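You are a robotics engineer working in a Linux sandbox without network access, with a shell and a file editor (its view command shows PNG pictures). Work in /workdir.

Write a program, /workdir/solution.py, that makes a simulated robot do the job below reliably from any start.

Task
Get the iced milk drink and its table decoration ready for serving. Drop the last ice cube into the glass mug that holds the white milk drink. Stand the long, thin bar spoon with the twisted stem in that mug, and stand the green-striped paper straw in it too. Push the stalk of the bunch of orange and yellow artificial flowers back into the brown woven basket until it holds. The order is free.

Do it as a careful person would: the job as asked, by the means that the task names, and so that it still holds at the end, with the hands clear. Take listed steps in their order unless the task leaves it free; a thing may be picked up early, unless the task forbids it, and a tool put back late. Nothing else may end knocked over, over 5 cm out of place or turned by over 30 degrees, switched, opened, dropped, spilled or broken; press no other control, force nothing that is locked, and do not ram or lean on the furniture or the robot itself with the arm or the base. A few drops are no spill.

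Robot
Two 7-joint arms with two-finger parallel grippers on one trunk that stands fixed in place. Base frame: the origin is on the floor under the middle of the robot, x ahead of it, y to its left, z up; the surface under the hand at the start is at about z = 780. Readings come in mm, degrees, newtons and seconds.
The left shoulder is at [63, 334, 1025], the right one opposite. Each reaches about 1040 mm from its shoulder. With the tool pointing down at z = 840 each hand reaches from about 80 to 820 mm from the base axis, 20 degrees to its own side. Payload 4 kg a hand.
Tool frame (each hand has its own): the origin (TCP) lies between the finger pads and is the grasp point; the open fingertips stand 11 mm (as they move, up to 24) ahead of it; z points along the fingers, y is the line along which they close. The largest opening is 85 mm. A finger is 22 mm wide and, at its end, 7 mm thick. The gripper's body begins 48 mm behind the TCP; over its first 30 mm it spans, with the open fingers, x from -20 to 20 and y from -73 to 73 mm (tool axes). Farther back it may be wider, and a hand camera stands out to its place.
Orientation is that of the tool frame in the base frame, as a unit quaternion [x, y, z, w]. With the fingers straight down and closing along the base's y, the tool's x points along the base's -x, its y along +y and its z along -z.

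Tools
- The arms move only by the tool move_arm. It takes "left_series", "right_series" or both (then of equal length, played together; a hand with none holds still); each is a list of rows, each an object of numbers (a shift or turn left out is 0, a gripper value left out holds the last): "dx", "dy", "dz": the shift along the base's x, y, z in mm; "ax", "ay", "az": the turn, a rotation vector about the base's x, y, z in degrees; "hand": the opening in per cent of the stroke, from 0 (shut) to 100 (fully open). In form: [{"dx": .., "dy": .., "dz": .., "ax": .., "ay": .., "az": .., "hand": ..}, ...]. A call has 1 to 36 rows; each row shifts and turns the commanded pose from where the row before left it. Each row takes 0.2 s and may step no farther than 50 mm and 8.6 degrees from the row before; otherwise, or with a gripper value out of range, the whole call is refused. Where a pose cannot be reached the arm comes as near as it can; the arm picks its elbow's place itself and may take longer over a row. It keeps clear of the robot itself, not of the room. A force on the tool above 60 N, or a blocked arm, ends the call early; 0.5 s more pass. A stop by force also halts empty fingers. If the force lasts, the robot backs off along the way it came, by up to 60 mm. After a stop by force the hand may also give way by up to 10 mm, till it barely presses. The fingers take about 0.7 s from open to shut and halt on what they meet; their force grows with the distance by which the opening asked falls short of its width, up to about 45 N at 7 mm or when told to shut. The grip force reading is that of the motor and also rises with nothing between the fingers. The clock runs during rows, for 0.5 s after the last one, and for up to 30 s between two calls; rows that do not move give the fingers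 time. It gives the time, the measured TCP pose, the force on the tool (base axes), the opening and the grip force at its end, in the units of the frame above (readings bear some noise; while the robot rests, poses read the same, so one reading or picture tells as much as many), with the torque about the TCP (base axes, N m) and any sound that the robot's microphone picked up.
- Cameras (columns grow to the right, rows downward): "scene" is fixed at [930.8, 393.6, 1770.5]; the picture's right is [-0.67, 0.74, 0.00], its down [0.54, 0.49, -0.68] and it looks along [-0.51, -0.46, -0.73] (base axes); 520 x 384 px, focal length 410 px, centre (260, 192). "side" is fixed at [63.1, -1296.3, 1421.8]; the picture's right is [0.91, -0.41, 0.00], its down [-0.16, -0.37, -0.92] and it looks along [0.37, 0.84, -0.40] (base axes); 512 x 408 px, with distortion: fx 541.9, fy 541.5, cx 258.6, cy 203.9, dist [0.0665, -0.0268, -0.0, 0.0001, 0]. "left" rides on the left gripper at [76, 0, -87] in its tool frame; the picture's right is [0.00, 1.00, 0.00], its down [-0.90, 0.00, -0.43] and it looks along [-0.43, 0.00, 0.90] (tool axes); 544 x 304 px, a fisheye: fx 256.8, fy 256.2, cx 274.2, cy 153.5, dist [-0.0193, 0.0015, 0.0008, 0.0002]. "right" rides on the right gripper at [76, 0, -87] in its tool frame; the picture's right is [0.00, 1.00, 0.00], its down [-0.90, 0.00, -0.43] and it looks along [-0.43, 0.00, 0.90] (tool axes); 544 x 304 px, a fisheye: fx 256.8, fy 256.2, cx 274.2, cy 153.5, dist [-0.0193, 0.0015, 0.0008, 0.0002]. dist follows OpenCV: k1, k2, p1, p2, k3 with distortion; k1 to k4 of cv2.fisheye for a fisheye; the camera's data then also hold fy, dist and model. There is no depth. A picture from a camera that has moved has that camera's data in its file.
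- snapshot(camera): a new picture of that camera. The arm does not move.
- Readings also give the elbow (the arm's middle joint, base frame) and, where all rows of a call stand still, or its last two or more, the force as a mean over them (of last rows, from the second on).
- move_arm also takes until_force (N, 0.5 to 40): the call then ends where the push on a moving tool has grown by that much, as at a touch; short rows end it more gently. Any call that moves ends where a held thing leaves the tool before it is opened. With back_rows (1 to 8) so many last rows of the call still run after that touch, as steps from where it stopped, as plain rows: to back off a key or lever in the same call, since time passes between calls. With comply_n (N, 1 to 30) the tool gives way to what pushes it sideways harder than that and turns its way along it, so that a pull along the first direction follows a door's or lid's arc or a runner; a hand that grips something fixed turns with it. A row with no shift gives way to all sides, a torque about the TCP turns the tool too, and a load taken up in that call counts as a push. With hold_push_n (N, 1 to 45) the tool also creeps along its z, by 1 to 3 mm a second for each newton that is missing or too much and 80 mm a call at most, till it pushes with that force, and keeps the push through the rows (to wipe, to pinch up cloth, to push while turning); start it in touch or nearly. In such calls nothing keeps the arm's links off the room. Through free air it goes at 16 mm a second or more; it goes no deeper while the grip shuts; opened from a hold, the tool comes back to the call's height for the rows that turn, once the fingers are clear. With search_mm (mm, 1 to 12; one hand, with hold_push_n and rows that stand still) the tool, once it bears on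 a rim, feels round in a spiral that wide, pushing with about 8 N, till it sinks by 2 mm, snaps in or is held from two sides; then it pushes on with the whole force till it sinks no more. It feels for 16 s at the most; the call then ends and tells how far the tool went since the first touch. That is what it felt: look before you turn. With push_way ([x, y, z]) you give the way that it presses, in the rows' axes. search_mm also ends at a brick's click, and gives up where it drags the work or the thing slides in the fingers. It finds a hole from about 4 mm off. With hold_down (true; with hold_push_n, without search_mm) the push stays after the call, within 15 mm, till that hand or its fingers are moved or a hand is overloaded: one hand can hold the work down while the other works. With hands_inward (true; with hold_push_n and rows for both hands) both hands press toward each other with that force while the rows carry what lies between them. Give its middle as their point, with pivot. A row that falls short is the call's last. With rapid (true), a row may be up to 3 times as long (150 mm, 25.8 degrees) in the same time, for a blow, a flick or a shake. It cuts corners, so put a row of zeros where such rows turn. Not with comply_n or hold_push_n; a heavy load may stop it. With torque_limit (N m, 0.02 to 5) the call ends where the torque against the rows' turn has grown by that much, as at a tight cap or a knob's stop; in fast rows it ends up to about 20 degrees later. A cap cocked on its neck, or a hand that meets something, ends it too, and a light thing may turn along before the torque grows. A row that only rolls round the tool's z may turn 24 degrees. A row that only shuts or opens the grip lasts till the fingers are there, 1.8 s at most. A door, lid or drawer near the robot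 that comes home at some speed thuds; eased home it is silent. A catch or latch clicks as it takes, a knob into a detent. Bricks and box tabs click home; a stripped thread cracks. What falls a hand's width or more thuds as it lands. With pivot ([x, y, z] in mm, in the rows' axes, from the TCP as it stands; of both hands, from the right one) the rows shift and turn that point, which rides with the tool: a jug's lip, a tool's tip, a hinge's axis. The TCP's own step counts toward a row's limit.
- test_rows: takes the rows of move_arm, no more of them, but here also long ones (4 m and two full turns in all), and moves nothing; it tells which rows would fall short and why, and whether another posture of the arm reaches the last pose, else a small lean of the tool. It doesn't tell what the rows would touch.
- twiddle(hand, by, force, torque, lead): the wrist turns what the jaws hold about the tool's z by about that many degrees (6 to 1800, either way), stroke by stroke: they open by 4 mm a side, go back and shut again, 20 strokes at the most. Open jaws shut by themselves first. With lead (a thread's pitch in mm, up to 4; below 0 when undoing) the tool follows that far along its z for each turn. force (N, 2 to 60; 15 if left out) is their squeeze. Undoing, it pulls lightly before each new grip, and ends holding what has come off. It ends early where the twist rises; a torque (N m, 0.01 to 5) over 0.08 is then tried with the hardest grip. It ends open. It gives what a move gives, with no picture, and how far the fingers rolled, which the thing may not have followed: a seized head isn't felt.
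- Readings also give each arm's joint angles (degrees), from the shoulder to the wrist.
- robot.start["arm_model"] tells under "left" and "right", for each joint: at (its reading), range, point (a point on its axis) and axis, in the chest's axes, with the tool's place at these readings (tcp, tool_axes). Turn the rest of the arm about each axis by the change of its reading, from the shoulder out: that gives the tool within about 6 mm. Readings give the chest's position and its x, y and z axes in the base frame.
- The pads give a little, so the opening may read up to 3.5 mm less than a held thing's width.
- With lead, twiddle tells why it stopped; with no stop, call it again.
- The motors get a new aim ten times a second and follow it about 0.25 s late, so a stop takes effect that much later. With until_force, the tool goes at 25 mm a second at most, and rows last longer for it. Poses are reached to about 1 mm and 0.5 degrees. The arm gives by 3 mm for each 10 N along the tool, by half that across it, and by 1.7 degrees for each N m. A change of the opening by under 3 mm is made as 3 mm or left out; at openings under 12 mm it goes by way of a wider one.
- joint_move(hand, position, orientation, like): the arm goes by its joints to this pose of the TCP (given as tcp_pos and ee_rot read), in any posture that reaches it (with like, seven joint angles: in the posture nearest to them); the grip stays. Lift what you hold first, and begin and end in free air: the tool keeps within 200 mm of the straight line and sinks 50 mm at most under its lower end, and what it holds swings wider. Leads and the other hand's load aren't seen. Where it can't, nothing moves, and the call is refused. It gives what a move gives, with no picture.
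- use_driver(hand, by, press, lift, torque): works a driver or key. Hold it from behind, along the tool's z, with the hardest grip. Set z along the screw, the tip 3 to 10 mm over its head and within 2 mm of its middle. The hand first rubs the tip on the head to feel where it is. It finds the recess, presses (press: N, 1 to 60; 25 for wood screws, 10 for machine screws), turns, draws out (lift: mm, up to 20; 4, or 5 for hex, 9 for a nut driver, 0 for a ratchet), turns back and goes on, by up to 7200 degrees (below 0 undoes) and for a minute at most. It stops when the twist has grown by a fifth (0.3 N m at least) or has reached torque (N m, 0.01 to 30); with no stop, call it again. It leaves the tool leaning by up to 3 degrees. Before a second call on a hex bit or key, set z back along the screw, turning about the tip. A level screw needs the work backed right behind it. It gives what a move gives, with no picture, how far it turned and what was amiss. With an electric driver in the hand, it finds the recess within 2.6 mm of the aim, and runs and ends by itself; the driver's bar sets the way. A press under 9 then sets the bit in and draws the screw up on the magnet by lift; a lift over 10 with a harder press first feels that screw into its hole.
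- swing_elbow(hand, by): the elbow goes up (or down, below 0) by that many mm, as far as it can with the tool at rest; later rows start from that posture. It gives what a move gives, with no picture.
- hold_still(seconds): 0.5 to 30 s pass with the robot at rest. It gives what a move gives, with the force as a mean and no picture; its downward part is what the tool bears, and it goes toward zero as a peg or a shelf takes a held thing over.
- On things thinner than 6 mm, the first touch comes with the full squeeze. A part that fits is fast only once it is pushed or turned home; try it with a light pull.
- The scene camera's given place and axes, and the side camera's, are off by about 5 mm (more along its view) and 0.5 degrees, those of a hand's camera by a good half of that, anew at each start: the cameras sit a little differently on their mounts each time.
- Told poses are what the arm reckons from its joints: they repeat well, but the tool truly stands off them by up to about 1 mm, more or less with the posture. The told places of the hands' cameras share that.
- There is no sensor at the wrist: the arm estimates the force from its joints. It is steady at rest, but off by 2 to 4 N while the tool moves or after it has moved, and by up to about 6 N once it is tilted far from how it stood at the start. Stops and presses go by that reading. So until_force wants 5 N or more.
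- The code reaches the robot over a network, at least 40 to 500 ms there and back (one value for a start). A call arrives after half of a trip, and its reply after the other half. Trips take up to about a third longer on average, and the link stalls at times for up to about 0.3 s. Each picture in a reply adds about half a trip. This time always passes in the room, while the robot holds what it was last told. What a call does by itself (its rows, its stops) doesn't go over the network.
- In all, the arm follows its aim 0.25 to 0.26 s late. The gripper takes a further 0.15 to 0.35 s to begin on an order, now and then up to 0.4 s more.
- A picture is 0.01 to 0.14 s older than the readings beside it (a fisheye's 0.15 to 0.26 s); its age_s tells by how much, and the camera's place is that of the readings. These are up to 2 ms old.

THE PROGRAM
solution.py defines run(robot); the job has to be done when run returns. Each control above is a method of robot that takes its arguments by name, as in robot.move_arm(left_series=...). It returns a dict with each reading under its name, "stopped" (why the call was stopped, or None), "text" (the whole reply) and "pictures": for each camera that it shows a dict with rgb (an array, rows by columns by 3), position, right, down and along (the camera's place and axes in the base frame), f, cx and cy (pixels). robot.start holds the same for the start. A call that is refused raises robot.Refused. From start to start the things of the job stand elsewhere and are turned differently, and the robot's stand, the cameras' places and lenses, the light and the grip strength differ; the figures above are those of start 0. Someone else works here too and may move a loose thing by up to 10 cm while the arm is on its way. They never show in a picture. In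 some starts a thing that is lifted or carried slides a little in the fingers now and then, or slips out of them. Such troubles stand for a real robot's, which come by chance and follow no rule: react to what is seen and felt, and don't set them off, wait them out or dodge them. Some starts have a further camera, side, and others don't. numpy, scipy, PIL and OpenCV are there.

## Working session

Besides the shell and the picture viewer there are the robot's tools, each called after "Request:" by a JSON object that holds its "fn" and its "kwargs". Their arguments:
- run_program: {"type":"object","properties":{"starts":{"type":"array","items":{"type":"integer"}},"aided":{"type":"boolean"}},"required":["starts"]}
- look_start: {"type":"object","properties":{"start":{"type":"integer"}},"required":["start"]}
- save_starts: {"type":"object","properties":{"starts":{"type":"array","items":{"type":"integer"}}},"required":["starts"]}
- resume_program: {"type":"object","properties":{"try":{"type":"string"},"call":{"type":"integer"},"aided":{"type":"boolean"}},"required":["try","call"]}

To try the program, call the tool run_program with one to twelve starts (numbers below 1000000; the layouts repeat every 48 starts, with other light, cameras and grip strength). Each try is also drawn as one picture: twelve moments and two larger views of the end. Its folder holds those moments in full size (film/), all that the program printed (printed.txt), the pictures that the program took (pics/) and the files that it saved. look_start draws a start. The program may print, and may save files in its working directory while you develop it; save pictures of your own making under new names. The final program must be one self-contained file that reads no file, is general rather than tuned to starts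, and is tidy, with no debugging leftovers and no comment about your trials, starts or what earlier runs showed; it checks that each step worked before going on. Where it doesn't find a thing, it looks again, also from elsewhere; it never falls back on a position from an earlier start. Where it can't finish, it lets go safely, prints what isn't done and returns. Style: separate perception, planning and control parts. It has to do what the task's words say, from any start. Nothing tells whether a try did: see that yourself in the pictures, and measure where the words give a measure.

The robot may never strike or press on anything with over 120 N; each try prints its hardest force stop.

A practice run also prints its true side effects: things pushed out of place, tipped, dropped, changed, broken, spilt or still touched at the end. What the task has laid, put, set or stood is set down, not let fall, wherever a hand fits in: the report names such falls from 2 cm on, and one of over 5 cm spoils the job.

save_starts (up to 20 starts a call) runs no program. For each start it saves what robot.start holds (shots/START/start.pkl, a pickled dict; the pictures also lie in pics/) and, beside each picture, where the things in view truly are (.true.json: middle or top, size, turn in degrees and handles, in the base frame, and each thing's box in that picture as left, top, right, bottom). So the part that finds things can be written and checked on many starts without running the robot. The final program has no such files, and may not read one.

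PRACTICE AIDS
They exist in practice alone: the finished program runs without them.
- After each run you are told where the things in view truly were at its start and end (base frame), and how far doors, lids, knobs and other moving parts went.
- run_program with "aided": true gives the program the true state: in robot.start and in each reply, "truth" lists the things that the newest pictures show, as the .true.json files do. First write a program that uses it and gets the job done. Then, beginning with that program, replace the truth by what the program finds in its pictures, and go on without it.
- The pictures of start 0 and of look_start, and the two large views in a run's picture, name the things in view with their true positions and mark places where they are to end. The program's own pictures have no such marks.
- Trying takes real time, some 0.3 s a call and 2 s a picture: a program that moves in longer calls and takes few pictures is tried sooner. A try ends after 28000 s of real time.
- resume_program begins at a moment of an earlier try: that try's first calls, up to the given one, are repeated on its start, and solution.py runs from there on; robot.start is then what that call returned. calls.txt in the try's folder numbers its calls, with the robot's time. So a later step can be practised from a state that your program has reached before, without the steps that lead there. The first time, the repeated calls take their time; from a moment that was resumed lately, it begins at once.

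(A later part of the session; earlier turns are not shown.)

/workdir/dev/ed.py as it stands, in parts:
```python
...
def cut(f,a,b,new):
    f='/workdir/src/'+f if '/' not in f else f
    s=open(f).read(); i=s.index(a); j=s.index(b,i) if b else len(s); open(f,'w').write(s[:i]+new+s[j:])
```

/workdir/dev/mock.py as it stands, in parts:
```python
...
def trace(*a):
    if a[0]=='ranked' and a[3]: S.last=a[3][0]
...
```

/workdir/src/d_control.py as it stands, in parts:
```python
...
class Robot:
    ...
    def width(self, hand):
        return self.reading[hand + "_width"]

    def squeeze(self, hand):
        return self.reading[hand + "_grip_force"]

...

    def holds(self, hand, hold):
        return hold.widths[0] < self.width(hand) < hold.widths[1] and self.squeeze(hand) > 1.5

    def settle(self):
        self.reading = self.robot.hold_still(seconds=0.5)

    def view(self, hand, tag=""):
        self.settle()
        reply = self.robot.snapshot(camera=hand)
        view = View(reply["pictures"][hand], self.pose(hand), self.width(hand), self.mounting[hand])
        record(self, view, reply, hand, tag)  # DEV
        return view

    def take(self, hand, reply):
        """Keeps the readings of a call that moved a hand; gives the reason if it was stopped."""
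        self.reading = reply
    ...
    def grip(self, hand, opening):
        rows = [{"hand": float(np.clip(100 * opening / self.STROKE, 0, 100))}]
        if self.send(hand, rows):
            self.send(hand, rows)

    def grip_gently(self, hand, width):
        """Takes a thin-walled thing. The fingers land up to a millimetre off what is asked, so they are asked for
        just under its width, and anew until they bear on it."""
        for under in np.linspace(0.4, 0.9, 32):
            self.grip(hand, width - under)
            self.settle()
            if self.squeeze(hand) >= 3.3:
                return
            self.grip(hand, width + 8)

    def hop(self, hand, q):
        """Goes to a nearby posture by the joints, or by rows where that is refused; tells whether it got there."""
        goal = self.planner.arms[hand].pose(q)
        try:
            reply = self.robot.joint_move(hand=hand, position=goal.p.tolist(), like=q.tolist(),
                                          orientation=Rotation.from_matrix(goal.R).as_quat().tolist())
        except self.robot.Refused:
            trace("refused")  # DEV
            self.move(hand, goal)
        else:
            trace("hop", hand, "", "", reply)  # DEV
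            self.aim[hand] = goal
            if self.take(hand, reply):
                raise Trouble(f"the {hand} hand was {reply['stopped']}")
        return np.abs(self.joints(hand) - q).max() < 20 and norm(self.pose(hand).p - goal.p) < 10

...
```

```bash
cd /workdir; cat src/a_head.py src/c_task.py
```

```text
"""Serve the iced milk drink: ice cube, straw and bar spoon into the mug, flowers into the basket.

Lengths are in mm, angles in degrees, forces in N; places are in the robot's base frame.
The file has four parts: geometry, perception, planning and control, followed by the job itself.
"""
import itertools
import math
from contextlib import contextmanager, suppress
from dataclasses import dataclass, field
from functools import cached_property, partial

import cv2
import numpy as np
from scipy import ndimage, optimize
from scipy.spatial.transform import Rotation

TABLE = 780.0
UP = np.array([0.0, 0.0, 1.0])
NOTHING = np.zeros((0, 4))
HANDS = ("left", "right")
CAMERA_AT = np.array([76.0, 0.0, -87.0])
CAMERA_PITCH = 25.5

ICE_SIDE, ICE_HEIGHT = 25.0, 22.0
BOWL_RADIUS, BOWL_RIM, BOWL_FLOOR = 65.0, TABLE + 36, TABLE + 5
MUG_RADIUS, MUG_RIM, MUG_FLOOR = 44.0, TABLE + 132, TABLE + 11
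MILK_RADIUS, MILK_LEVEL = 36.5, TABLE + 65
BASKET_RADIUS, BASKET_RIM, FOAM_LEVEL, HOLE_RADIUS = 42.0, TABLE + 93, TABLE + 62, 5.0
STICK_LENGTH, STICK_LEVEL = {"straw": 197.0, "spoon": 290.0}, TABLE + 3
STRAW_WIDTH = 6.0
STALK_RADIUS, STALK_LENGTH, STALK_HOLD = 4.25, 50.0, 39.0


class Trouble(Exception):
    """A step did not work out; the message says what was seen or felt."""


class Unreachable(Trouble):
    """An arm cannot get to any of the poses offered to it."""


class Missing(Trouble):
    """A thing is not found anywhere on the table."""


def other_hand(hand):
    return HANDS[1 - HANDS.index(hand)]


# ======================================================================================
# Geometry
# ======================================================================================

def unit(v):
    v = np.asarray(v, float)
    return v / np.linalg.norm(v, axis=-1, keepdims=True)


def norm(v):
    return np.linalg.norm(v, axis=-1)


def heading(azimuth, rise=0.0):
    """Unit vector with this compass direction and this angle above the horizontal."""
    a, e = math.radians(azimuth), math.radians(rise)
    return np.array([math.cos(a) * math.cos(e), math.sin(a) * math.cos(e), math.sin(e)])


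def azimuth_of(v):
    return math.degrees(math.atan2(v[1], v[0]))


def angle_between(a, b):
    return math.degrees(math.acos(np.clip(unit(a) @ unit(b), -1, 1)))


def at_height(p, z):
    return np.array([p[0], p[1], z])


def turn(axis, degrees):
    return Rotation.from_rotvec(unit(axis) * degrees, degrees=True).as_matrix()


def swing(a, b):
    """The least rotation that takes direction a to direction b."""
    return Rotation.align_vectors([b], [a])[0].as_matrix()


def frame(z, x):
    """Rotation matrix with this z axis, and its x axis as near to x as it can be."""
    z, x = unit(z), np.asarray(x, float)
    x = unit(x - z * (x @ z))
    return np.column_stack([x, np.cross(z, x), z])


@dataclass
class Pose:
    p: np.ndarray
    R: np.ndarray = field(default_factory=lambda: np.eye(3))

    @staticmethod
    def placing(local, point, R):
        """The pose with orientation R that puts a point given in tool axes at a place in the room."""
        return Pose(np.asarray(point, float) - R @ np.asarray(local, float), R)

    @staticmethod
    def looking(eye, target, top):
        """The pose that puts the hand camera at eye, aimed at target, the picture's top toward top."""
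        return Pose.placing(CAMERA_AT, eye, frame(target - eye, top) @ turn([0, 1, 0], CAMERA_PITCH))

    def to_room(self, local):
        return np.asarray(local, float) @ self.R.T + self.p

    def to_tool(self, point):
        return (np.asarray(point, float) - self.p) @ self.R

    def __mul__(self, local):
        return Pose(self.to_room(local.p), self.R @ local.R)

    def __getitem__(self, index):
        """One or some of many poses that are kept as stacks."""
        return Pose(self.p[index], self.R[index])

    def inverse(self):
        return Pose(-self.p @ self.R, self.R.T)

    @property
    def z(self):
        return self.R[:, 2]

    def shifted(self, by):
        return Pose(self.p + by, self.R)

    def turned(self, R, about):
        return Pose(about + R @ (self.p - about), R @ self.R)

    def steps_to(self, goal, shift, angle):
        """Evenly spaced poses after this one up to goal, no farther apart than shift and angle."""
        vector = Rotation.from_matrix(goal.R @ self.R.T).as_rotvec()
        count = max(1, math.ceil(norm(goal.p - self.p) / shift), math.ceil(math.degrees(norm(vector)) / angle))
        return [Pose(self.p + (goal.p - self.p) * t, Rotation.from_rotvec(vector * t).as_matrix() @ self.R)
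                for t in np.arange(1, count + 1) / count]


@dataclass
class Hold:
    """How a part is taken: the opening on the way in, the widths that tell it is held, its depth along the fingers,
    and whether a look from close by improves the aim (blooms right before the lens do not)."""
    opening: float
    widths: tuple
    depth: float
    look_closely: bool = True


HOLDS = {"ice": Hold(38, (18, 36), 14), "bunch": Hold(22, (5, 12), 19, False), "crown": Hold(46, (15, 41), 17),
         "spoon": Hold(28, (2, 9), 21.3), "straw": Hold(28, (3.5, 8), 21.3)}
STICK_HOLD = {"straw": 168.0, "spoon": 212.0}
STICK_LEAN, STALK_SLANT, STALK_LEAN, STALK_RAISED = 22.0, 15.0, 10.0, 4.0
LIFT = 200.0


def side_of(hand):
    return 1 if hand == "left" else -1


def shape_of(name, pose):
    """Balls that cover a thing."""
    if name == "mug":
        body = [[0, 0, -depth, 53 - depth / 9] for depth in (35, 60, 85, 110)] + [[72, 0, -35, 24], [72, 0, -70, 24]]
        balls = np.vstack([body, ring_balls(33, -8, 18)])
    elif name == "basket":
        balls = np.vstack([ring_balls(25, -5, 30), ring_balls(39, 21, 14)])
    elif name == "bunch":
        balls = BLOOMS + [0, 0, 0, 3]
    elif name in STICK_LENGTH:
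        balls = rod_balls([0, 0, 0], [0, 0, STICK_LENGTH[name]], 8)
        balls[:, 3] += stands(pose) * balls[:, 2] / 20
    else:
        balls = np.array([[0, 0, 0, 15]], float)
    return carried(balls, pose)


def rest_poses(hand):
    place = np.array([330, 500 * side_of(hand), TABLE + 370])
    return [(0, [Pose(place, frame(-UP, heading(azimuth)))]) for azimuth in range(0, 360, 90)]


def survey_poses(hand):
    """Poses from which one hand's camera sees its half of the table, each turned another way."""
    side = side_of(hand)
    spots = [(430, 380, 450, 75), (760, 260, 450, 0), (430, 160, 450, -75), (450, 290, 310, 180)]
    eyes = [(np.array([x, y * side, TABLE + height]), heading(top * side)) for x, y, height, top in spots]
    return [Pose.looking(eye, eye - UP, top) for eye, top in eyes]


def search_spots(last_seen):
    """Where to look for a thing: where it was last, then all over the table, the nearest spots first."""
    spots = list(Sheet(WORKTOP[0] + 130, WORKTOP[1] - 200, 220).at(TABLE).reshape(-1, 3))
    if last_seen is None:
        return spots
    return [at_height(last_seen, TABLE)] + sorted(spots, key=lambda spot: norm(spot - last_seen))


def watch_poses(target, azimuths, rises, distance, rolls=(0, 90, 180, 270)):
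    """Options that aim a hand's camera at the target; the first of the rises is the best."""
    options = []
    for azimuth, rise, roll in itertools.product(azimuths, rises, rolls):
        out = heading(azimuth, rise)
        pose = Pose.looking(target + out * distance, target, turn(out, roll) @ heading(azimuth, rise + 90))
        options.append((abs(rise - rises[0]), [pose]))
    return options


def shunning(options, missed):
    """The options, made dearer the more they hold the hand like one of the poses in which it has missed."""
    def likeness(a, b):
        return max(0, 1 - math.degrees(Rotation.from_matrix(a.R.T @ b.R).magnitude()) / 30)

    return [(cost + 60 * sum(likeness(poses[0], miss) for miss in missed), poses) for cost, poses in options]


def ice_grasps(ice):
    """Options (hover, near, grip, raised, hover) that take the cube by two faces, best by those away from the bowl's
    wall, and with a hand that does not lean far over that wall."""
    options = []
    for quarter, tilt, top in itertools.product(range(4), (0, 12, 24, 34, 45, 56), (1, -1)):
        azimuth = azimuth_of(ice.R[:, 0]) + 90 * quarter
        R = frame(heading(azimuth, tilt - 90), top * heading(azimuth))
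        grip = Pose.placing([0, 0, HOLDS["ice"].depth], ice.p + UP * (3 + tilt / 12), R)
        near = grip.shifted(-grip.z * 60)
        hover = near.shifted(UP * 135)
        cost = tilt + 150 * (quarter % 2) + (quarter > 0) * 15 * max(0, tilt - 34)
        options.append((cost, [hover, near, grip, grip.shifted(UP * 45), hover]))
    return options


def ice_drops(held, mug):
    """Options (hover, release) that hold the cube a little below the mug's rim."""
    options = []
    for azimuth, tilt in itertools.product(range(0, 360, 30), (0, 8, -8)):
        R = frame(heading(azimuth, tilt - 90), heading(azimuth))
        options.append((2 * abs(tilt), [Pose.placing(held.p, mug.p + UP * height, R) for height in (85, -25)]))
    return options


def reversed_stick(name, stick):
    return Pose(stick.to_room([0, 0, STICK_LENGTH[name]]), stick.R * [1, -1, -1])


def stick_grasps(name, stick):
    """Options (hover, near, grip, lifted) that pinch a lying stick near its upper end."""
    options = []
    for end in [stick] + ([reversed_stick(name, stick)] if name == "straw" else []):
        spot = end.to_room([0, 0, STICK_HOLD[name]])
        for top, tilt, roll in itertools.product((1, -1), (0, 10, -10), (0, 5, -5, 10, -10)):
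            R = frame(-UP, top * end.z) @ turn([0, 1, 0], tilt) @ turn([1, 0, 0], roll)
            grip = Pose.placing([0, 0, HOLDS[name].depth], spot + UP * (abs(tilt) / 6 + roll ** 2 / 60), R)
            options.append((35 * (1 - top) + 12 * abs(tilt) + 10 * abs(roll),
                            [grip.shifted(UP * height) for height in (LIFT, 55, 0, LIFT)]))
    return options


def leaning(held, azimuth, lean):
    """The tool's orientation that lets a held rod lean so far to azimuth, away from the hand."""
    return frame(heading(azimuth, 90 - lean), heading(azimuth)) @ frame(held.z, UP).T


def stick_entries(name, held, shoulder, mug, neighbour):
    """Options (hover, in the mouth, on the bottom, back, away) that stand a held stick in the mug, leaning away from
    the hand. The spoon goes in the middle; the straw goes beside it and leans the same way, so they do not cross."""
    best = azimuth_of(neighbour.z) if neighbour else azimuth_of(mug.p - shoulder) + 45
    options = []
    for extra, aside in itertools.product(range(-96, 97, 12), (19, -19) if name == "straw" else (0,)):
        spots = [(-5, 0.8 * aside, 45), (-18, aside, -60), (-21, aside, MUG_FLOOR - MUG_RIM)]
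        feet = Pose(mug.p, turn(UP, best + extra)).to_room(spots)
        poses = [Pose.placing(held.p, foot, leaning(held, best + extra, STICK_LEAN)) for foot in feet]
        back = poses[-1].shifted(-poses[-1].z * 75)
        away = Pose(at_height(back.p, TABLE + 340), back.R)
        options.append((abs(extra) * (3 if neighbour else 1), poses + [back, away]))
    return options


def stalk_grasps(bunch):
    """Options (hover, near, grip, lifted) that take the stalk crosswise, with the camera toward the blooms: best
    where the hand is clear of them, and the camera sees past them to the stalk's tip."""
    options, balls = [], hand_balls(HOLDS["bunch"].opening)
    for around in range(-180, 180, 10):
        out = heading(around)
        R = frame(-turn(np.cross(out, UP), STALK_SLANT) @ out, UP)
        grip = Pose.placing([0, 0, HOLDS["bunch"].depth], UP * STALK_HOLD, R)
        near = grip.shifted(43 * out - 25 * UP)
        hand = clearance(carried(balls, grip), BLOOMS)
        sight = clearance(rod_balls(grip.to_room(CAMERA_AT), out * 10, 0), BLOOMS)
        grip, near = bunch * grip, bunch * near
        if grip.z[2] < -0.15 and (grip.to_room(balls[:, :3])[:, 2] - balls[:, 3]).min() > TABLE + 2:
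            cost = 12 * max(0, 5 - hand) + 20 * np.clip(10 - sight, 0, 5) + 20 * (1 + grip.z[2])
            options.append((cost, [near.shifted(UP * 160), near, grip, grip.shifted(UP * LIFT)]))
    return options


def stalk_entry(hole, held, azimuth, ahead, height, lean=STALK_LEAN):
    """The pose that holds the stalk, leaning to azimuth, with its tip so far ahead of and above the hole."""
    return Pose.placing(held.p, hole + heading(azimuth) * ahead + UP * height, leaning(held, azimuth, lean))


def stalk_exit(pose):
    """The way (back, away) of a hand that has let go of the stalk: out from under the blooms, then up."""
    back = pose.shifted(-pose.z * 130 + UP * 10)
    return [back, back.shifted(UP * 140)]


def stalk_entries(held, shoulder, basket):
    """Options (hover, close, in, raised, back, away) that bring the stalk to the basket, leaning away from the arm."""
    toward, options = azimuth_of(basket.p - shoulder), []
    for extra in range(-45, 46, 5):
        spots = ((-20, 125), (8, 24), (3, -10), (3, -5.5, STALK_RAISED))
        poses = [stalk_entry(basket.p, held, toward + extra, *spot) for spot in spots]
        options.append((3 * abs(extra + 20 * np.sign(shoulder[1])), poses + stalk_exit(poses[-1])))
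    return options


def crown_grasps(bunch):
    """Options (hover, near, pinch) that take the topmost berry ball of a bunch that stands: best from above, and with
    the fingers closing across the row of high blooms in which it stands."""
    row, options = bunch.R @ heading(CROWN_ROW), []
    for azimuth, pitch in itertools.product(range(-180, 180, 12), (88, 70, 55, 45, 36)):
        R = frame(heading(azimuth, -pitch), heading(azimuth, 90 - pitch))
        pinch = Pose.placing([-3 * R[2, 0], 0, HOLDS["crown"].depth], bunch.to_room(CROWN), R)
        askew = max(0, abs(angle_between(R[:, 1], row) - 90) - 25)
        options.append(((88 - pitch) / 2 + 1.2 * askew,
                        [pinch.shifted(-pinch.z * 90 + UP * 25), pinch.shifted(-pinch.z * 50), pinch]))
    return options


def put_backs(name, origin, held):
    """Options (hover, slant, down, back, away) that set a held thing down where it was taken from. They come in
    slantwise from its far end, so that the table turns it back if it has swung down between the pads."""
    middle, options = middle_of(name, origin), []
    for yaw in range(-180, 180, 30) if name == "bunch" else (0,):
        down = (origin.turned(turn(UP, yaw), middle) * held.inverse()).shifted(UP)
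        far = 0.6 * at_height(middle - down.p, 0)
        back = down.shifted(-down.z * 60 - 0.7 * far)
        if down.z[2] < -0.1:
            options.append((abs(yaw), [down.shifted(UP * LIFT + far), down.shifted(UP * 55 + far), down, back,
                                       back.shifted(UP * 140)]))
    return options
```

```bash
cd /workdir; cat dev/devtools.py dev/ed.py dev/brief.sh dev/feet.py dev/strawgrip.py dev/strawseq.py; ls runs | tail -40
```

```text
import pickle, time, os
LOG=[]; TRACE=open('trace.txt','w') if not os.getcwd().endswith('workdir') else open('/dev/null','w')
def trace(*a):
    if a and isinstance(a[-1],dict) and 'clock' in a[-1]:
        r=a[-1]; h=a[1]
        extra=[l for l in r['text'].split('\n') if not l.startswith(('left_','right_','chest','clock','left joints','right joints'))]
        print(f"[{r['clock']:.1f}]",*[x for x in a[:-1] if x not in ('',{})],'p',r[h+'_tcp_pos'],'q',[round(x) for x in r[h+'_joint angles']],'F',r[h+'_wrist_force'],'w',r[h+'_width'],r[h+'_grip_force'],*extra,file=TRACE)
    else: print('   ',*a,file=TRACE)
    TRACE.flush()
def truth(r):
    T={}
    for x in r.get('truth',[]):
        if 'centre' in x: T[x['name']]=x
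        else: T[x['name']+'_top']=x
    return T
def record(bot,view,reply,hand,tag):
    view.truth=truth(reply); bot.last=view; trace('view',len(LOG),hand,tag)
    LOG.append(dict(tag=tag,hand=hand,picture=reply['pictures'][hand],tool=(view.tool.p,view.tool.R),opening=view.opening,truth=view.truth,mount=bot.mounting[hand].error.copy(),
       reading={k:v for k,v in bot.reading.items() if k not in ('text','truth','pictures')}))
def save_log(): pickle.dump(LOG,open('log.pkl','wb'))
def variant():
    n=int(open('/workdir/tmp/variant').read()); open('/workdir/tmp/variant','w').write(str(n+1)); return n
NAMES={'ice':'ice cube','mug':'glass mug_top','basket':'woven flower basket','bunch':'artificial flower bunch','straw':'paper straw','spoon':'bar spoon','bowl':'glass ice bowl'}
FC=np.array([11.2,10.8,75.])
def flower_near(t,guess):
    """pose of the bunch that agrees with centre, yaw, tilt, nearest to the guess"""
    def pose(x): return Rotation.from_rotvec(x).as_matrix()@guess.R
    def res(x):
        R=pose(x); ax=R@turn(UP,102.5)[:,0]
        return np.r_[(azimuth_of(ax)-t['yaw']+180)%360-180,angle_between(R[:,2],UP)-t['tilt'],np.degrees(x)*.2]
    R=pose(optimize.least_squares(res,np.zeros(3)+1e-4).x)
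    return Pose(np.array(t['centre'])-R@FC,R)
def flower_rest(t):
    c=np.array(t['centre']); best=None
    for up in np.arange(-180,180,1.):
        a=heading(0,90-t['tilt']); u0=unit(UP-a*(UP@a)); u=turn(a,-up)@u0; F=np.column_stack([u,np.cross(a,u),a])
        x=turn(a,102.5)@u; y=np.cross(a,x); ext=(133*abs(x[2])+173*abs(y[2])+150*a[2])/2
        e=abs(784+(F@FC)[2]-c[2])+0.3*abs(ext-(t['foot_top_z'][1]-c[2]))+(0 if -70<up<15 else .7)
        if best is None or e<best[0]: best=(e,up,turn(UP,t['yaw']-azimuth_of(x))@F)
    return Pose(c-best[2]@FC,best[2])
def true_pose(name,T,near=None):
    t=T.get(NAMES[name])
    if t is None: return None
    if name=='mug': return Pose(at_height(t['top'],MUG_RIM))
    c=np.array(t['centre'],float)
    if name=='basket': return Pose(at_height(c,FOAM_LEVEL))
    if name=='bowl': return Pose(at_height(c,BOWL_RIM))
    if name=='ice':
        y=t['yaw']
        if near is not None: y0=azimuth_of(near.R[:,0]); y=y0+(y-y0+45)%90-45
        return Pose(c,turn(UP,y))
    if name=='bunch':
        if c[2]>875 and near is not None: return flower_near(t,near)
        return flower_rest(t)
    d=-heading(t['yaw'])
    if name=='straw' and near is not None and d@near.z<0: d=-d
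    return Pose(at_height(c,783)-d*STICK_LENGTH[name]/2,frame(d,UP))
def true_find(name,views,near):
    for v in views[::-1]:
        p=true_pose(name,v.truth,near)
        if p is not None: return p
    if name=='mug' and near is not None: print('mug not in truth'); return near
def judged(name,views,found):
    fits=getattr(best_fit,'fits',[]); s=' '.join('%.2f'%f[0] for f in fits[:6]); e=''
    t=next((v.truth[NAMES[name]] for v in views[::-1] if NAMES[name] in getattr(v,'truth',{})),None)
    if t is not None:
        c=np.array(t['top'] if name=='mug' else t['centre'],float)
        if found: e=(found.to_room(FC) if name=='bunch' else middle_of(name,found))-c; e='err '+str(np.round(e[:2] if name in('mug','basket') else e,1))+(' BIG' if norm(e[:2])>7 else '')
        else: e='true '+str(c)
    trace('FOUND' if found else 'NOTFOUND',name,found and np.round(middle_of(name,found)),e,'scores',s)
    if LOG: LOG[-1].setdefault('found',[]).append((name,len(views),found and (found.p,found.R)))
def sub(f,a,b):
    f='/workdir/src/'+f if '/' not in f else f
    s=open(f).read(); assert s.count(a)==1,(f,a,s.count(a)); open(f,'w').write(s.replace(a,b))
def cut(f,a,b,new):
    f='/workdir/src/'+f if '/' not in f else f
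    s=open(f).read(); i=s.index(a); j=s.index(b,i) if b else len(s); open(f,'w').write(s[:i]+new+s[j:])
#!/bin/bash
# brief.sh RUNPREFIX : one block a start
for d in /workdir/runs/$1*; do echo "== $(basename $d)"; grep -E "TROUBLE|NOTFOUND|BIG|short|pressed|left the tool" $d/trace.txt | sed -E 's/ q \[[^]]*\]//; s/ F \[.*(heard: thud)? ?stopped.*left the tool.*/ SLIP/; s/^ +//; s/short (-?[0-9.]+).*/sh\1/; s/pressed to (\S+) (\S+).*/pr\1\2/; s/scores (\S+).*/\1/' | cut -c1-100 | tr '\n' ';' | cut -c1-${2:-700}; echo; done
"""feet.py GLOB: the sticks' feet at release and at the end, in the axes of the spoon's lean"""
exec(open('/workdir/dev/load.py').read())
def line(t,n,m):
    c=np.array(t['centre'])-m; lo,hi=t['foot_top_z']; e=math.degrees(math.asin(min(1,(hi-lo-(2 if n=='straw' else 9))/STICK_LENGTH[n])))
    az=t['yaw'] if abs(t['yaw']-90)<90 else t['yaw']+180
    return c-heading(az,e)*STICK_LENGTH[n]/2,az,e,lo-790
for d in sorted(glob.glob('/workdir/runs/'+sys.argv[1])):
    if not os.path.exists(d+'/log.pkl'): continue
    L=pickle.load(open(d+'/log.pkl','rb')); T={}; S={}
    for e in L:
        T.update(e['truth'])
        if e['tag'] in('bottom straw','bottom spoon'): S[e['tag']]=dict(T)
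    if 'bottom straw' not in S or NAMES['spoon'] not in T: continue
    m=at_height(T[NAMES['mug']]['top'],791); _,a0,_,zs=line(T[NAMES['spoon']],'spoon',m); R=turn(UP,-a0); s=d[14:]
    if 'bottom spoon' in S: s+=' spoon z %d>%d'%(line(S['bottom spoon'][NAMES['spoon']],'spoon',m)[3],zs)
    for t in(S['bottom straw'],T):
        f,az,e,z=line(t[NAMES['straw']],'straw',m); s+=' | foot %s z%3d az%4d lean %d'%(np.round((R@f)[:2]).astype(int),z,az-a0,90-e)
    print(s,'| ice',np.round(R@(np.array(T[NAMES['ice']]['centre'])-m)).astype(int))
import sys,re,glob
for d in sorted(glob.glob('/workdir/runs/'+sys.argv[1])):
    T=open(d+'/trace.txt').read().split('\n'); on=0; s=''
    for l in T:
        if re.search(r'view \d+ \w+ at straw',l): on=1; n=0; s+=' <'; hand=l.split()[2]; seq=[]; aft=[]
        elif on and 'shut straw' in l: on=2; s+=f'{len(seq)} tries: '+' '.join(seq[-4:])+' |'
        elif on and ('TROUBLE' in l or 'bottom straw' in l):
            if on==1: s+=f'{len(seq)} tries FAILED'
            else: s+=' '+' '.join(aft[:1])+' .. min %.1f'%min([float(a.split('/')[1]) for a in aft if float(a.split('/')[0])<9])+' .. '+[a for a in aft if float(a.split('/')[0])<9][-1]
            on=0; s+='>'
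        elif on and (' '+hand+' ') in l and (m:=re.search(r' w ([\d.]+) ([\d.]+)',l)):
            if on==1 and float(m[1])<9: seq.append(m[1]+'/'+m[2])
            if on==2: aft.append(m[1]+'/'+m[2])
    print(d[14:],s)
"""strawseq.py RUN..: the straw on its way into the mug"""
exec(open('/workdir/dev/load.py').read())
ims=[]
for r in sys.argv[1:]:
    V=views_of('/workdir/runs/'+r); M=None; print(r)
    k0=next(v.k for v in V if v.tag=='watch straw')
    for v in V:
        M=v.truth.get(NAMES['mug'],M)
        if v.k<k0: continue
        m=at_height(M['top'],791); s=''
        for n in('straw','spoon'):
            t=v.truth.get(NAMES[n])
            if t:
                c=np.array(t['centre'])-m; az=t['yaw'] if abs(t['yaw']-90)<90 else t['yaw']+180
                s+=f" {n} c{c} t{t['tilt']} az{az:.0f} foot{np.round(c-heading(az,t['tilt'])*STICK_LENGTH[n]/2)}"
        t=v.truth.get(NAMES['ice']); print(' ',v.k,v.tag[:8],s,'ice',t and np.array(t['centre'])-m)
        if v.tag.split()[0] in('mouth','bottom','released','inspect'):
            c=v.project(m+UP*95).astype(int); x=np.clip(c[0]-80,0,544-160); y=np.clip(c[1]-80,0,304-160)
            ims.append(v.rgb[y:y+160,x:x+160])
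show(ims,6,1.6)
053_start131
054_start104
054_start112
054_start115
054_start116
054_start119
054_start121
054_start122
054_start123
055_start124
055_start125
055_start126
055_start127
055_start128
055_start129
055_start130
055_start132
055_start133
055_start134
055_start135
055_start136
056_start105
056_start113
056_start125
056_start127
056_start135
056_start137
056_start138
056_start139
056_start140
056_start141
056_start142
056_start99
057_start135
058_start135
059_start138
060_start138
061_start138
062_start138
063_start135
```

```bash
cd /workdir; cat > tmp/e.py <<'EOF'
exec(open('/workdir/dev/ed.py').read())
cut('d_control.py','    def holds(self, hand, hold):','    def settle(self):','''    def holds(self, hand, hold):
        if not hold.widths[0] < self.width(hand) < hold.widths[1]:
            return False
        return self.squeeze(hand) > 1.2 or self.mean_squeeze(hand, 8) > 0.35

    def mean_squeeze(self, hand, count):
        """A light grip hardly shows in one reading of the motor's force, but it does in the mean of several."""
        readings = []
        for _ in range(count):
            self.settle()
            readings.append(self.squeeze(hand))
        trace("mean squeeze", self.width(hand), readings)  # DEV
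        return np.mean(readings)

''')
cut('d_control.py','    def grip_gently(self, hand, width):','    def hop(','''    def grip_gently(self, hand, width):
        """Takes a thin-walled thing. The fingers land up to a millimetre off what is asked, so they are asked for
        about its width, and anew until they just bear on it."""
        for under in np.linspace(-0.2, 0.5, 36):
            self.grip(hand, width - under)
            if self.mean_squeeze(hand, 1) > 0.6 and self.mean_squeeze(hand, 4) > 1.2:
                return
            self.grip(hand, width + 8)

''')
EOF
python3 tmp/e.py && dev/b.sh dev && python3 -c "import ast;ast.parse(open('solution.py').read())"; cat src/c_plan.py
```

```text
# ======================================================================================
# Planning
# ======================================================================================

class Arm:
    """Kinematics of one arm; every method takes many postures at once."""

    def __init__(self, model, chest, chest_axes):
        self.at = np.radians(model["at"])
        self.low, self.high = np.array(model["range"]).T
        self.points = np.array(model["point"] + [model["tcp"]]) @ chest_axes + chest
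        self.axes = unit(np.array(model["axis"]) @ chest_axes)
        self.tool = (np.array(model["tool_axes"]) @ chest_axes).T
        self.skews = [np.cross(np.eye(3), axis) for axis in self.axes]
        self.shoulder = self.points[1]

    def chain(self, q):
        """Places of the joints and the TCP, the joints' axes, and the tool's orientation."""
        q = np.radians(np.atleast_2d(q)) - self.at
        sines, versines = np.sin(q)[..., None, None], 1 - np.cos(q)[..., None, None]
        rotation, points, axes = np.eye(3), [np.tile(self.points[0], (len(q), 1))], []
        for j, skew in enumerate(self.skews):
            rotation = rotation @ (np.eye(3) + sines[:, j] * skew + versines[:, j] * (skew @ skew))
            axes.append(rotation @ self.axes[j])
            points.append(points[-1] + rotation @ (self.points[j + 1] - self.points[j]))
        return np.stack(points, 1), np.stack(axes, 1), rotation @ self.tool

    def pose(self, q):
        points, _, tool = self.chain(q)
        return Pose(points[0, -1], tool[0])

    def solve(self, p, R, q, rounds, margin):
        """Least joint motion from each posture to its pose, and whether the pose was reached."""
        for i in range(rounds + 1):
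            points, axes, tool = self.chain(q)
            twist = Rotation.from_matrix(R @ tool.transpose(0, 2, 1)).as_rotvec()
            miss = np.hstack([(p - points[:, -1]) / 300, twist])
            if i == rounds:
                return q, norm(miss) < 0.004
            jacobian_t = np.concatenate([np.cross(axes, points[:, -1:] - points[:, :-1]) / 300, axes], 2)
            damping = (1e-4 + 0.05 * norm(miss) ** 2)[:, None, None] * np.eye(6)
            step = jacobian_t @ np.linalg.solve(jacobian_t.transpose(0, 2, 1) @ jacobian_t + damping, miss[..., None])
            q = np.clip(q + np.degrees(step[..., 0]), self.low + margin, self.high - margin)

    def slack(self, q):
        """Distance to the nearest joint limit, or to a straight elbow."""
        return np.minimum(np.minimum(q - self.low, self.high - q).min(-1), np.abs(q[..., 3]) - 8)


def hand_balls(opening):
    """Balls (x, y, z, radius in tool axes) that cover the hand, its camera and the wrist."""
    side = opening / 2
    pairs = [(0, side + 3, 11, 12), (0, side + 6, -10, 14), (0, side + 12, -32, 22), (0, side / 3 + 41, -64, 23),
             (58, 28, -160, 24)]
    singles = [(0, 0, -80, 40), (0, 0, -120, 44), (0, 0, -165, 48), (0, 0, -215, 48), (0, 0, -265, 48),
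               (84, 0, -100, 23), (55, 0, -118, 16), (-42, 0, -105, 27)]
    return np.array(pairs + [(x, -y, z, r) for x, y, z, r in pairs] + singles, float)


def rod_balls(a, b, radius):
    """Balls along the line from a to b."""
    count = max(2, math.ceil(norm(np.subtract(b, a)) / max(radius, 15)) + 1)
    return np.column_stack([np.linspace(a, b, count), np.full(count, radius)])


def ring_balls(radius, z, size):
    return np.column_stack([ring(radius, z, 12), np.full(12, size)])


def carried(balls, pose):
    return np.column_stack([pose.to_room(balls[:, :3]), balls[:, 3]])


def clearance(balls, others):
    return (norm(balls[:, None, :3] - others[:, :3]) - balls[:, None, 3] - others[:, 3]).min()


@dataclass
class Room:
    """What one arm has to keep clear of, and what it carries. Only a cruising arm keeps clear of its target."""
    other_arm: np.ndarray
    things: np.ndarray
    target: np.ndarray
    load: np.ndarray
    opening: float


class Planner:
    """Chooses postures and finds ways between them."""

    CRUISE = TABLE + 160
    UNSEEN = TABLE + 80
    STAND = TABLE - 35
    CEILING = TABLE + 680
    FARTHEST = 1060.0
    LINK_RADIUS = 55.0
    POST_RADIUS = 35.0
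    WEIGHTS = np.array([1.0, 1.0, 0.7, 0.7, 0.6, 0.6, 0.5])

    def __init__(self, start):
        chest, axes = np.array(start["chest position"]), np.array(start["chest axes"])
        self.arms = {hand: Arm(start["arm_model"][hand], chest, axes) for hand in HANDS}
        self.random = np.random.default_rng(0)

    def balls(self, hand, q, opening=85.0, load=NOTHING):
        """Centres and radii of the balls of the links, the hand and the load, and how many are of the links."""
        points, _, tool = self.arms[hand].chain(q)
        shoulder, elbow, wrist = points[:, 1:2], points[:, 3:4], points[:, 5:6]
        links = np.concatenate([shoulder + (elbow - shoulder) * np.linspace(0, 1, 7)[:, None],
                                elbow + (wrist - elbow) * np.linspace(0.2, 1, 5)[:, None]], 1)
        local = np.vstack([hand_balls(opening), load])
        held = local[:, :3] @ tool.transpose(0, 2, 1) + points[:, -1:]
        radii = np.concatenate([np.full(links.shape[1], self.LINK_RADIUS), local[:, 3]])
        return np.concatenate([links, held], 1), radii, links.shape[1]

    def column(self, hand):
        shoulder = self.arms[hand].shoulder
        return rod_balls(at_height(shoulder, self.STAND), shoulder, self.LINK_RADIUS)

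    def whole_arm(self, hand, q, opening=85.0, load=NOTHING):
        centres, radii, _ = self.balls(hand, q, opening, load)
        return np.vstack([np.column_stack([centres[0], radii]), self.column(hand)])

    def gap(self, hand, q, room, cruising):
        """Least free space of each posture; only a cruising hand has to stay above all that stands on the table."""
        centres, radii, links = self.balls(hand, q, room.opening, room.load)
        lowest, over_table = centres[..., 2] - radii, centres[..., 0] + radii > 200
        floor = np.full(len(radii), self.CRUISE if cruising else self.UNSEEN)
        if not cruising:
            floor[links:] = np.where(np.vstack([hand_balls(0), room.load])[:, 2] > -200, -np.inf, self.UNSEEN - 20)

        def apart(part, balls):
            if not len(balls):
                return np.full(len(centres), np.inf)
            offsets = centres[:, part, None] - balls[..., :3]
            return (norm(offsets) - radii[part, None] - balls[..., 3]).min((1, 2))

        upper_arm = np.concatenate([centres[:, None, :6], np.full((len(centres), 1, 6, 1), self.LINK_RADIUS)], -1)
        return np.min([(lowest - np.where(over_table, floor, self.STAND + 20)).min(1),
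                       self.CEILING - centres[:, links, 2],
                       (self.FARTHEST - centres[..., 0] - radii).min(1) + (0 if cruising else 100),
                       (norm(centres[..., :2]) - radii - self.POST_RADIUS).min(1) - 25,
                       apart(slice(None), room.other_arm) - (30 if cruising else 5),
                       (apart(slice(None), np.vstack([room.things, room.target])) if cruising
                        else apart(slice(len(radii) - len(room.load)), room.things) / 2),
                       apart(slice(links - 2, None), self.column(hand)) - 20,
                       apart(slice(links, None), upper_arm) - 15], 0)

    def follow(self, hand, q, paths, room):
        """Least joint slack and least free space when each posture is led along its list of poses by rows."""
        arm, length = self.arms[hand], max(map(len, paths))
        slack, gap = arm.slack(q), np.full(len(q), np.inf)
        for i in range(length):
            poses = [path[min(i, len(path) - 1)] for path in paths]
            q, reached = arm.solve(np.array([s.p for s in poses]), np.array([s.R for s in poses]), q, 4, 0)
            slack = np.where(reached, np.minimum(slack, arm.slack(q)), -1)
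            gap = np.minimum(gap, self.gap(hand, q, room, False))
        return q, slack, gap

    def choose(self, hand, q_now, options, room, tries=600):
        """Ranks (option, posture) pairs. An option is (cost, poses): the arm cruises to the first pose and goes
        through the others by rows."""
        if not options:
            return []
        arm = self.arms[hand]
        each = max(6, tries // len(options))
        index = np.repeat(np.arange(len(options)), each)
        seeds = self.random.uniform(arm.low + 15, arm.high - 15, (len(index), 7))
        seeds[::each] = q_now
        seeds[1::each] = q_now + self.random.normal(0, 25, (len(options), 7))
        first = [poses[0] for _, poses in options]
        q, reached = arm.solve(np.array([s.p for s in first])[index], np.array([s.R for s in first])[index],
                               seeds, 30, 4)
        q, index = q[reached], index[reached]
        if len(q):
            clear = self.gap(hand, q, room, True) > 0
            q, index = q[clear], index[clear]
        if not len(q):
            return []
        paths = {i: self.rows_of(options[i][1]) for i in set(index)}
        _, slack, gap = self.follow(hand, q, [paths[i] for i in index], room)
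        elbow = arm.chain(q)[0][:, 3, 2]
        cost = (np.array([options[i][0] for i in index]) + 0.25 * norm((q - q_now) * self.WEIGHTS)
                + 4 * np.maximum(0, 18 - slack) + 3 * np.maximum(0, 25 - gap) + 0.1 * np.maximum(0, 1200 - elbow))
        return [(index[k], q[k], cost[k]) for k in np.argsort(cost) if slack[k] > 2 and gap[k] > 0]

    @staticmethod
    def rows_of(poses):
        return poses[:1] + [step for a, b in zip(poses, poses[1:]) for step in a.steps_to(b, 30, 8)]

    def route(self, hand, start, goal, room):
        """Postures between which the joints can turn evenly without touching anything, or None."""
        arm = self.arms[hand]
        least = min(0.0, self.gap(hand, start, room, True)[0] - 1)

        def free(a, b):
            count = int(np.abs(b - a).max() / 3) + 2
            return self.gap(hand, np.linspace(a, b, count), room, True).min() >= least

        if free(start, goal):
            return [start, goal]
        trees = [[start], [goal]]
        parents = [[None], [None]]

        def grow(side, target):
            near = int(np.argmin(norm((np.array(trees[side]) - target) * self.WEIGHTS)))
            way = target - trees[side][near]
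            new = trees[side][near] + way * min(1, 40 / max(norm(way), 1e-6))
            if not free(trees[side][near], new):
                return None
            trees[side].append(new)
            parents[side].append(near)
            return new

        def branch(side):
            nodes, i = [], len(trees[side]) - 1
            while i is not None:
                nodes.append(trees[side][i])
                i = parents[side][i]
            return nodes

        for i in range(400):
            target = start + (goal - start) * self.random.random() + self.random.normal(0, 20 + i / 5, 7)
            new = grow(i % 2, np.clip(target, arm.low + 5, arm.high - 5))
            met = new
            while met is not None:
                met = grow(1 - i % 2, new)
                if met is not None and np.allclose(met, new):
                    return self.shortened(branch(0)[::-1] + branch(1)[1:], free)
        return None

    @staticmethod
    def shortened(path, free):
        short, i = [path[0]], 0
        while i < len(path) - 1:
            i = next(j for j in range(len(path) - 1, i, -1) if j == i + 1 or free(path[i], path[j]))
            short.append(path[i])
        return short

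    def hops(self, hand, path):
        """Cuts a route into pieces over which the tool stays near its straight line."""
        arm, cut = self.arms[hand], []

        def split(a, b):
            track = arm.chain(np.linspace(a, b, 9))[0][:, -1]
            if np.abs(b - a).max() > 60 or norm(track - np.linspace(track[0], track[-1], 9)).max() > 35:
                split(a, (a + b) / 2)
                split((a + b) / 2, b)
            else:
                cut.append(b)

        for a, b in zip(path, path[1:]):
            split(a, b)
        return cut
```

Request:
{"fn": "run_program", "kwargs": {"starts": [135,130,131,128,144,145,146,147], "aided": true}}

```text
start 135: the program ran to its end; ended at 873 s after 533 calls; force stops 0; side effects: none; picture: runs/064_start135/film.png
truly, at the start (base frame, mm): ice cube middle [872.0, -325.0, 796.0], turned 143.0 degrees; glass mug middle [420.0, -94.0, 846.0], turned 103.0 degrees; bar spoon middle [408.0, -354.0, 784.0], turned 62.0 degrees; glass mug top [425.0, -117.0, 791.0], turned 103.0 degrees; paper straw middle [545.0, -162.0, 783.0], turned -65.0 degrees; woven flower basket middle [719.0, -183.0, 826.0], turned -138.0 degrees; artificial flower bunch middle [528.0, 254.0, 836.0], turned -138.0 degrees
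truly, at the end (base frame, mm): ice cube middle [415.0, -102.0, 835.0], turned -164.0 degrees; glass mug middle [420.0, -94.0, 846.0], turned 104.0 degrees; bar spoon middle [418.0, -77.0, 917.0], turned -84.0 degrees; glass mug top [426.0, -117.0, 791.0], turned 104.0 degrees; paper straw middle [436.0, -100.0, 884.0], turned 71.0 degrees; woven flower basket middle [719.0, -184.0, 826.0], turned -138.0 degrees
truly, parts that move: golden syrup bottle flip lid turns from 0 (shut) to 150 (open) degrees: -0 at the start, -0 to -0 on the way, -0 at the end; dial turns from 0 (shut) to 355 (open) degrees: 0 at the start, 0 to 0 on the way, 0 at the end; kitchen scale tare button slides from 0 (shut) to 2 (open) mm: -0 at the start, -0 to -0 on the way, -0 at the end
ice: the ice has been moved
straw: the fingers stand at 14 mm and do not hold the straw
The drink and its decoration are ready.

start 130: the program ran to its end; ended at 528 s after 293 calls; force stops 0; side effects: none; picture: runs/064_start130/film.png
truly, at the start (base frame, mm): ice cube middle [822.0, -324.0, 796.0], turned 143.0 degrees; glass mug middle [464.0, -20.0, 846.0], turned -117.0 degrees; bar spoon middle [353.0, -221.0, 784.0], turned -87.0 degrees; glass mug top [475.0, 1.0, 791.0], turned -117.0 degrees; paper straw middle [488.0, -170.0, 783.0], turned 150.0 degrees; woven flower basket middle [692.0, -184.0, 826.0], turned 153.0 degrees; artificial flower bunch middle [478.0, 254.0, 836.0], turned -138.0 degrees; clear plastic tub middle [700.0, 50.0, 812.0], turned -88.0 degrees; coconut jelly middle [699.0, 50.0, 790.0]
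truly, at the end (base frame, mm): ice cube middle [466.0, 17.0, 835.0], turned 149.0 degrees; glass mug middle [464.0, -20.0, 846.0], turned -117.0 degrees; bar spoon middle [481.0, 41.0, 916.0], turned -97.0 degrees; glass mug top [475.0, 1.0, 791.0], turned -117.0 degrees; paper straw middle [459.0, 21.0, 881.0], turned -95.0 degrees; woven flower basket middle [697.0, -186.0, 826.0], turned 152.0 degrees
truly, parts that move: golden syrup bottle flip lid turns from 0 (shut) to 150 (open) degrees: -0 at the start, -0 to -0 on the way, -0 at the end; dial turns from 0 (shut) to 355 (open) degrees: 0 at the start, 0 to 0 on the way, 0 at the end; kitchen scale tare button slides from 0 (shut) to 2 (open) mm: -0 at the start, -0 to -0 on the way, -0 at the end
The drink and its decoration are ready.

start 131: the program ran to its end; ended at 1384 s after 904 calls; force stops 0; side effects: none; picture: runs/064_start131/film.png
truly, at the start (base frame, mm): ice cube middle [822.0, -324.0, 796.0], turned 143.0 degrees; glass mug middle [457.0, -28.0, 846.0], turned -93.0 degrees; bar spoon middle [401.0, -258.0, 784.0], turned 105.0 degrees; glass mug top [458.0, -4.0, 791.0], turned -93.0 degrees; paper straw middle [553.0, -199.0, 783.0], turned -39.0 degrees; woven flower basket middle [705.0, -223.0, 826.0], turned 1.0 degrees; artificial flower bunch middle [478.0, 254.0, 836.0], turned -138.0 degrees; clear plastic tub middle [700.0, 50.0, 812.0], turned -88.0 degrees; coconut jelly middle [699.0, 50.0, 790.0]
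truly, at the end (base frame, mm): ice cube middle [455.0, 12.0, 835.0], turned 175.0 degrees; glass mug middle [457.0, -28.0, 846.0], turned -93.0 degrees; bar spoon middle [462.0, 36.0, 916.0], turned -94.0 degrees; glass mug top [458.0, -4.0, 791.0], turned -93.0 degrees; paper straw middle [470.0, 15.0, 880.0], turned -82.0 degrees; woven flower basket middle [706.0, -225.0, 826.0], turned 1.0 degrees
truly, parts that move: golden syrup bottle flip lid turns from 0 (shut) to 150 (open) degrees: -0 at the start, -0 to -0 on the way, -0 at the end; dial turns from 0 (shut) to 355 (open) degrees: 0 at the start, 0 to 0 on the way, 0 at the end; kitchen scale tare button slides from 0 (shut) to 2 (open) mm: -0 at the start, -0 to -0 on the way, -0 at the end
straw: the fingers stand at 14 mm and do not hold the straw
straw: the fingers stand at 14 mm and do not hold the straw
straw: the fingers stand at 14 mm and do not hold the straw
straw: the fingers stand at 14 mm and do not hold the straw
The drink and its decoration are ready.

start 128: the program ran to its end; ended at 590 s after 349 calls; force stops 0; side effects: none; picture: runs/064_start128/film.png
truly, at the start (base frame, mm): ice cube middle [772.0, -324.0, 796.0], turned 143.0 degrees; glass mug middle [328.0, 112.0, 846.0], turned -135.0 degrees; bar spoon middle [347.0, -411.0, 784.0], turned 76.0 degrees; glass mug top [345.0, 129.0, 791.0], turned -135.0 degrees; paper straw middle [501.0, -73.0, 783.0], turned -95.0 degrees; woven flower basket middle [680.0, -198.0, 826.0], turned 8.0 degrees; artificial flower bunch middle [428.0, 254.0, 836.0], turned -138.0 degrees; clear plastic tub middle [650.0, 50.0, 812.0], turned -88.0 degrees; coconut jelly middle [649.0, 50.0, 790.0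]
truly, at the end (base frame, mm): ice cube middle [334.0, 146.0, 835.0], turned 123.0 degrees; glass mug middle [328.0, 112.0, 846.0], turned -135.0 degrees; bar spoon middle [340.0, 169.0, 916.0], turned -82.0 degrees; glass mug top [345.0, 129.0, 791.0], turned -135.0 degrees; paper straw middle [326.0, 147.0, 881.0], turned -88.0 degrees; woven flower basket middle [681.0, -199.0, 826.0], turned 5.0 degrees; dial middle [590.0, -640.0, 828.0], turned to 0.0 degrees (shut 0.0, open 355.0)
truly, parts that move: dial turns from 0 (shut) to 355 (open) degrees: 0 at the start, 0 to 0 on the way, 0 at the end; golden syrup bottle flip lid turns from 0 (shut) to 150 (open) degrees: -0 at the start, -0 to -0 on the way, -0 at the end; kitchen scale tare button slides from 0 (shut) to 2 (open) mm: -0 at the start, -0 to -0 on the way, -0 at the end
The drink and its decoration are ready.

start 144: the program ran to its end; ended at 671 s after 339 calls; force stops 0; side effects: none; picture: runs/064_start144/film.png
truly, at the start (base frame, mm): ice cube middle [772.0, -374.0, 796.0], turned 143.0 degrees; glass mug middle [364.0, -48.0, 846.0], turned 153.0 degrees; bar spoon middle [327.0, -378.0, 784.0], turned 113.0 degrees; glass mug top [385.0, -59.0, 791.0], turned 153.0 degrees; paper straw middle [485.0, -302.0, 783.0], turned -46.0 degrees; woven flower basket middle [783.0, -237.0, 826.0], turned 39.0 degrees; artificial flower bunch middle [428.0, 204.0, 836.0], turned -138.0 degrees; clear plastic tub middle [650.0, 0.0, 812.0], turned -88.0 degrees; coconut jelly middle [649.0, 0.0, 790.0]
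truly, at the end (base frame, mm): ice cube middle [373.0, -45.0, 835.0], turned 133.0 degrees; glass mug middle [364.0, -48.0, 846.0], turned 153.0 degrees; bar spoon middle [377.0, -19.0, 916.0], turned -81.0 degrees; glass mug top [385.0, -59.0, 791.0], turned 153.0 degrees; paper straw middle [391.0, -39.0, 879.0], turned -73.0 degrees; woven flower basket middle [785.0, -240.0, 826.0], turned 39.0 degrees
truly, parts that move: golden syrup bottle flip lid turns from 0 (shut) to 150 (open) degrees: -0 at the start, -0 to -0 on the way, -0 at the end; dial turns from 0 (shut) to 355 (open) degrees: 0 at the start, 0 to 0 on the way, 0 at the end; kitchen scale tare button slides from 0 (shut) to 2 (open) mm: -0 at the start, -0 to -0 on the way, -0 at the end
bunch: the bunch has slipped out of the left hand
The drink and its decoration are ready.

start 145: the program ran to its end; ended at 572 s after 357 calls; force stops 0; side effects: none; picture: runs/064_start145/film.png
truly, at the start (base frame, mm): ice cube middle [822.0, -324.0, 796.0], turned 143.0 degrees; glass mug middle [404.0, 84.0, 846.0], turned -79.0 degrees; bar spoon middle [357.0, -211.0, 784.0], turned 102.0 degrees; glass mug top [399.0, 107.0, 791.0], turned -79.0 degrees; paper straw middle [450.0, -405.0, 783.0], turned -70.0 degrees; woven flower basket middle [570.0, -158.0, 826.0], turned 78.0 degrees; artificial flower bunch middle [478.0, 254.0, 836.0], turned -138.0 degrees
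truly, at the end (base frame, mm): ice cube middle [399.0, 128.0, 835.0], turned -178.0 degrees; glass mug middle [404.0, 84.0, 846.0], turned -79.0 degrees; bar spoon middle [392.0, 147.0, 916.0], turned -81.0 degrees; glass mug top [399.0, 107.0, 791.0], turned -79.0 degrees; paper straw middle [405.0, 127.0, 879.0], turned 107.0 degrees; woven flower basket middle [570.0, -162.0, 826.0], turned 80.0 degrees
truly, parts that move: golden syrup bottle flip lid turns from 0 (shut) to 150 (open) degrees: -0 at the start, -0 to -0 on the way, -0 at the end; dial turns from 0 (shut) to 355 (open) degrees: 0 at the start, 0 to 0 on the way, 0 at the end; kitchen scale tare button slides from 0 (shut) to 2 (open) mm: -0 at the start, -0 to -0 on the way, -0 at the end
The drink and its decoration are ready.

start 146: the program ran to its end; ended at 602 s after 333 calls; force stops 0; side effects: none; picture: runs/064_start146/film.png
truly, at the start (base frame, mm): ice cube middle [872.0, -324.0, 796.0], turned 143.0 degrees; glass mug middle [551.0, 9.0, 846.0], turned -7.0 degrees; bar spoon middle [387.0, -325.0, 784.0], turned -105.0 degrees; glass mug top [528.0, 12.0, 791.0], turned -7.0 degrees; paper straw middle [537.0, -252.0, 783.0], turned 94.0 degrees; woven flower basket middle [944.0, -150.0, 826.0], turned 164.0 degrees; artificial flower bunch middle [528.0, 254.0, 836.0], turned -138.0 degrees
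truly, at the end (base frame, mm): ice cube middle [507.0, 24.0, 834.0], turned -121.0 degrees; glass mug middle [551.0, 9.0, 846.0], turned -7.0 degrees; bar spoon middle [533.0, 52.0, 917.0], turned -99.0 degrees; glass mug top [528.0, 12.0, 791.0], turned -7.0 degrees; paper straw middle [525.0, 41.0, 901.0], turned -93.0 degrees; woven flower basket middle [948.0, -145.0, 826.0], turned 164.0 degrees
truly, parts that move: golden syrup bottle flip lid turns from 0 (shut) to 150 (open) degrees: -0 at the start, -0 to -0 on the way, -0 at the end; dial turns from 0 (shut) to 355 (open) degrees: 0 at the start, 0 to 0 on the way, 0 at the end
The drink and its decoration are ready.

start 147: the program ran to its end; ended at 559 s after 361 calls; force stops 0; side effects: none; picture: runs/064_start147/film.png
truly, at the start (base frame, mm): ice cube middle [772.0, -274.0, 796.0], turned 143.0 degrees; glass mug middle [311.0, 38.0, 846.0], turned 91.0 degrees; bar spoon middle [352.0, -412.0, 784.0], turned -41.0 degrees; glass mug top [311.0, 14.0, 791.0], turned 91.0 degrees; paper straw middle [465.0, -115.0, 783.0], turned -169.0 degrees; woven flower basket middle [774.0, -133.0, 826.0], turned 142.0 degrees; artificial flower bunch middle [428.0, 304.0, 836.0], turned -138.0 degrees; clear plastic tub middle [650.0, 100.0, 812.0], turned -88.0 degrees; coconut jelly middle [649.0, 100.0, 790.0]
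truly, at the end (base frame, mm): ice cube middle [298.0, 31.0, 835.0], turned 127.0 degrees; glass mug middle [311.0, 38.0, 846.0], turned 91.0 degrees; bar spoon middle [295.0, 51.0, 916.0], turned -67.0 degrees; glass mug top [311.0, 14.0, 791.0], turned 91.0 degrees; paper straw middle [316.0, 38.0, 880.0], turned 121.0 degrees; woven flower basket middle [773.0, -137.0, 826.0], turned 142.0 degrees; dial middle [590.0, -590.0, 828.0], turned to 0.0 degrees (shut 0.0, open 355.0); kitchen timer middle [590.0, -590.0, 797.0], turned -90.0 degrees
truly, parts that move: dial turns from 0 (shut) to 355 (open) degrees: 0 at the start, 0 to 0 on the way, 0 at the end; golden syrup bottle flip lid turns from 0 (shut) to 150 (open) degrees: -0 at the start, -0 to -0 on the way, -0 at the end; kitchen scale tare button slides from 0 (shut) to 2 (open) mm: -0 at the start, -0 to -0 on the way, -0 at the end
The drink and its decoration are ready.
```

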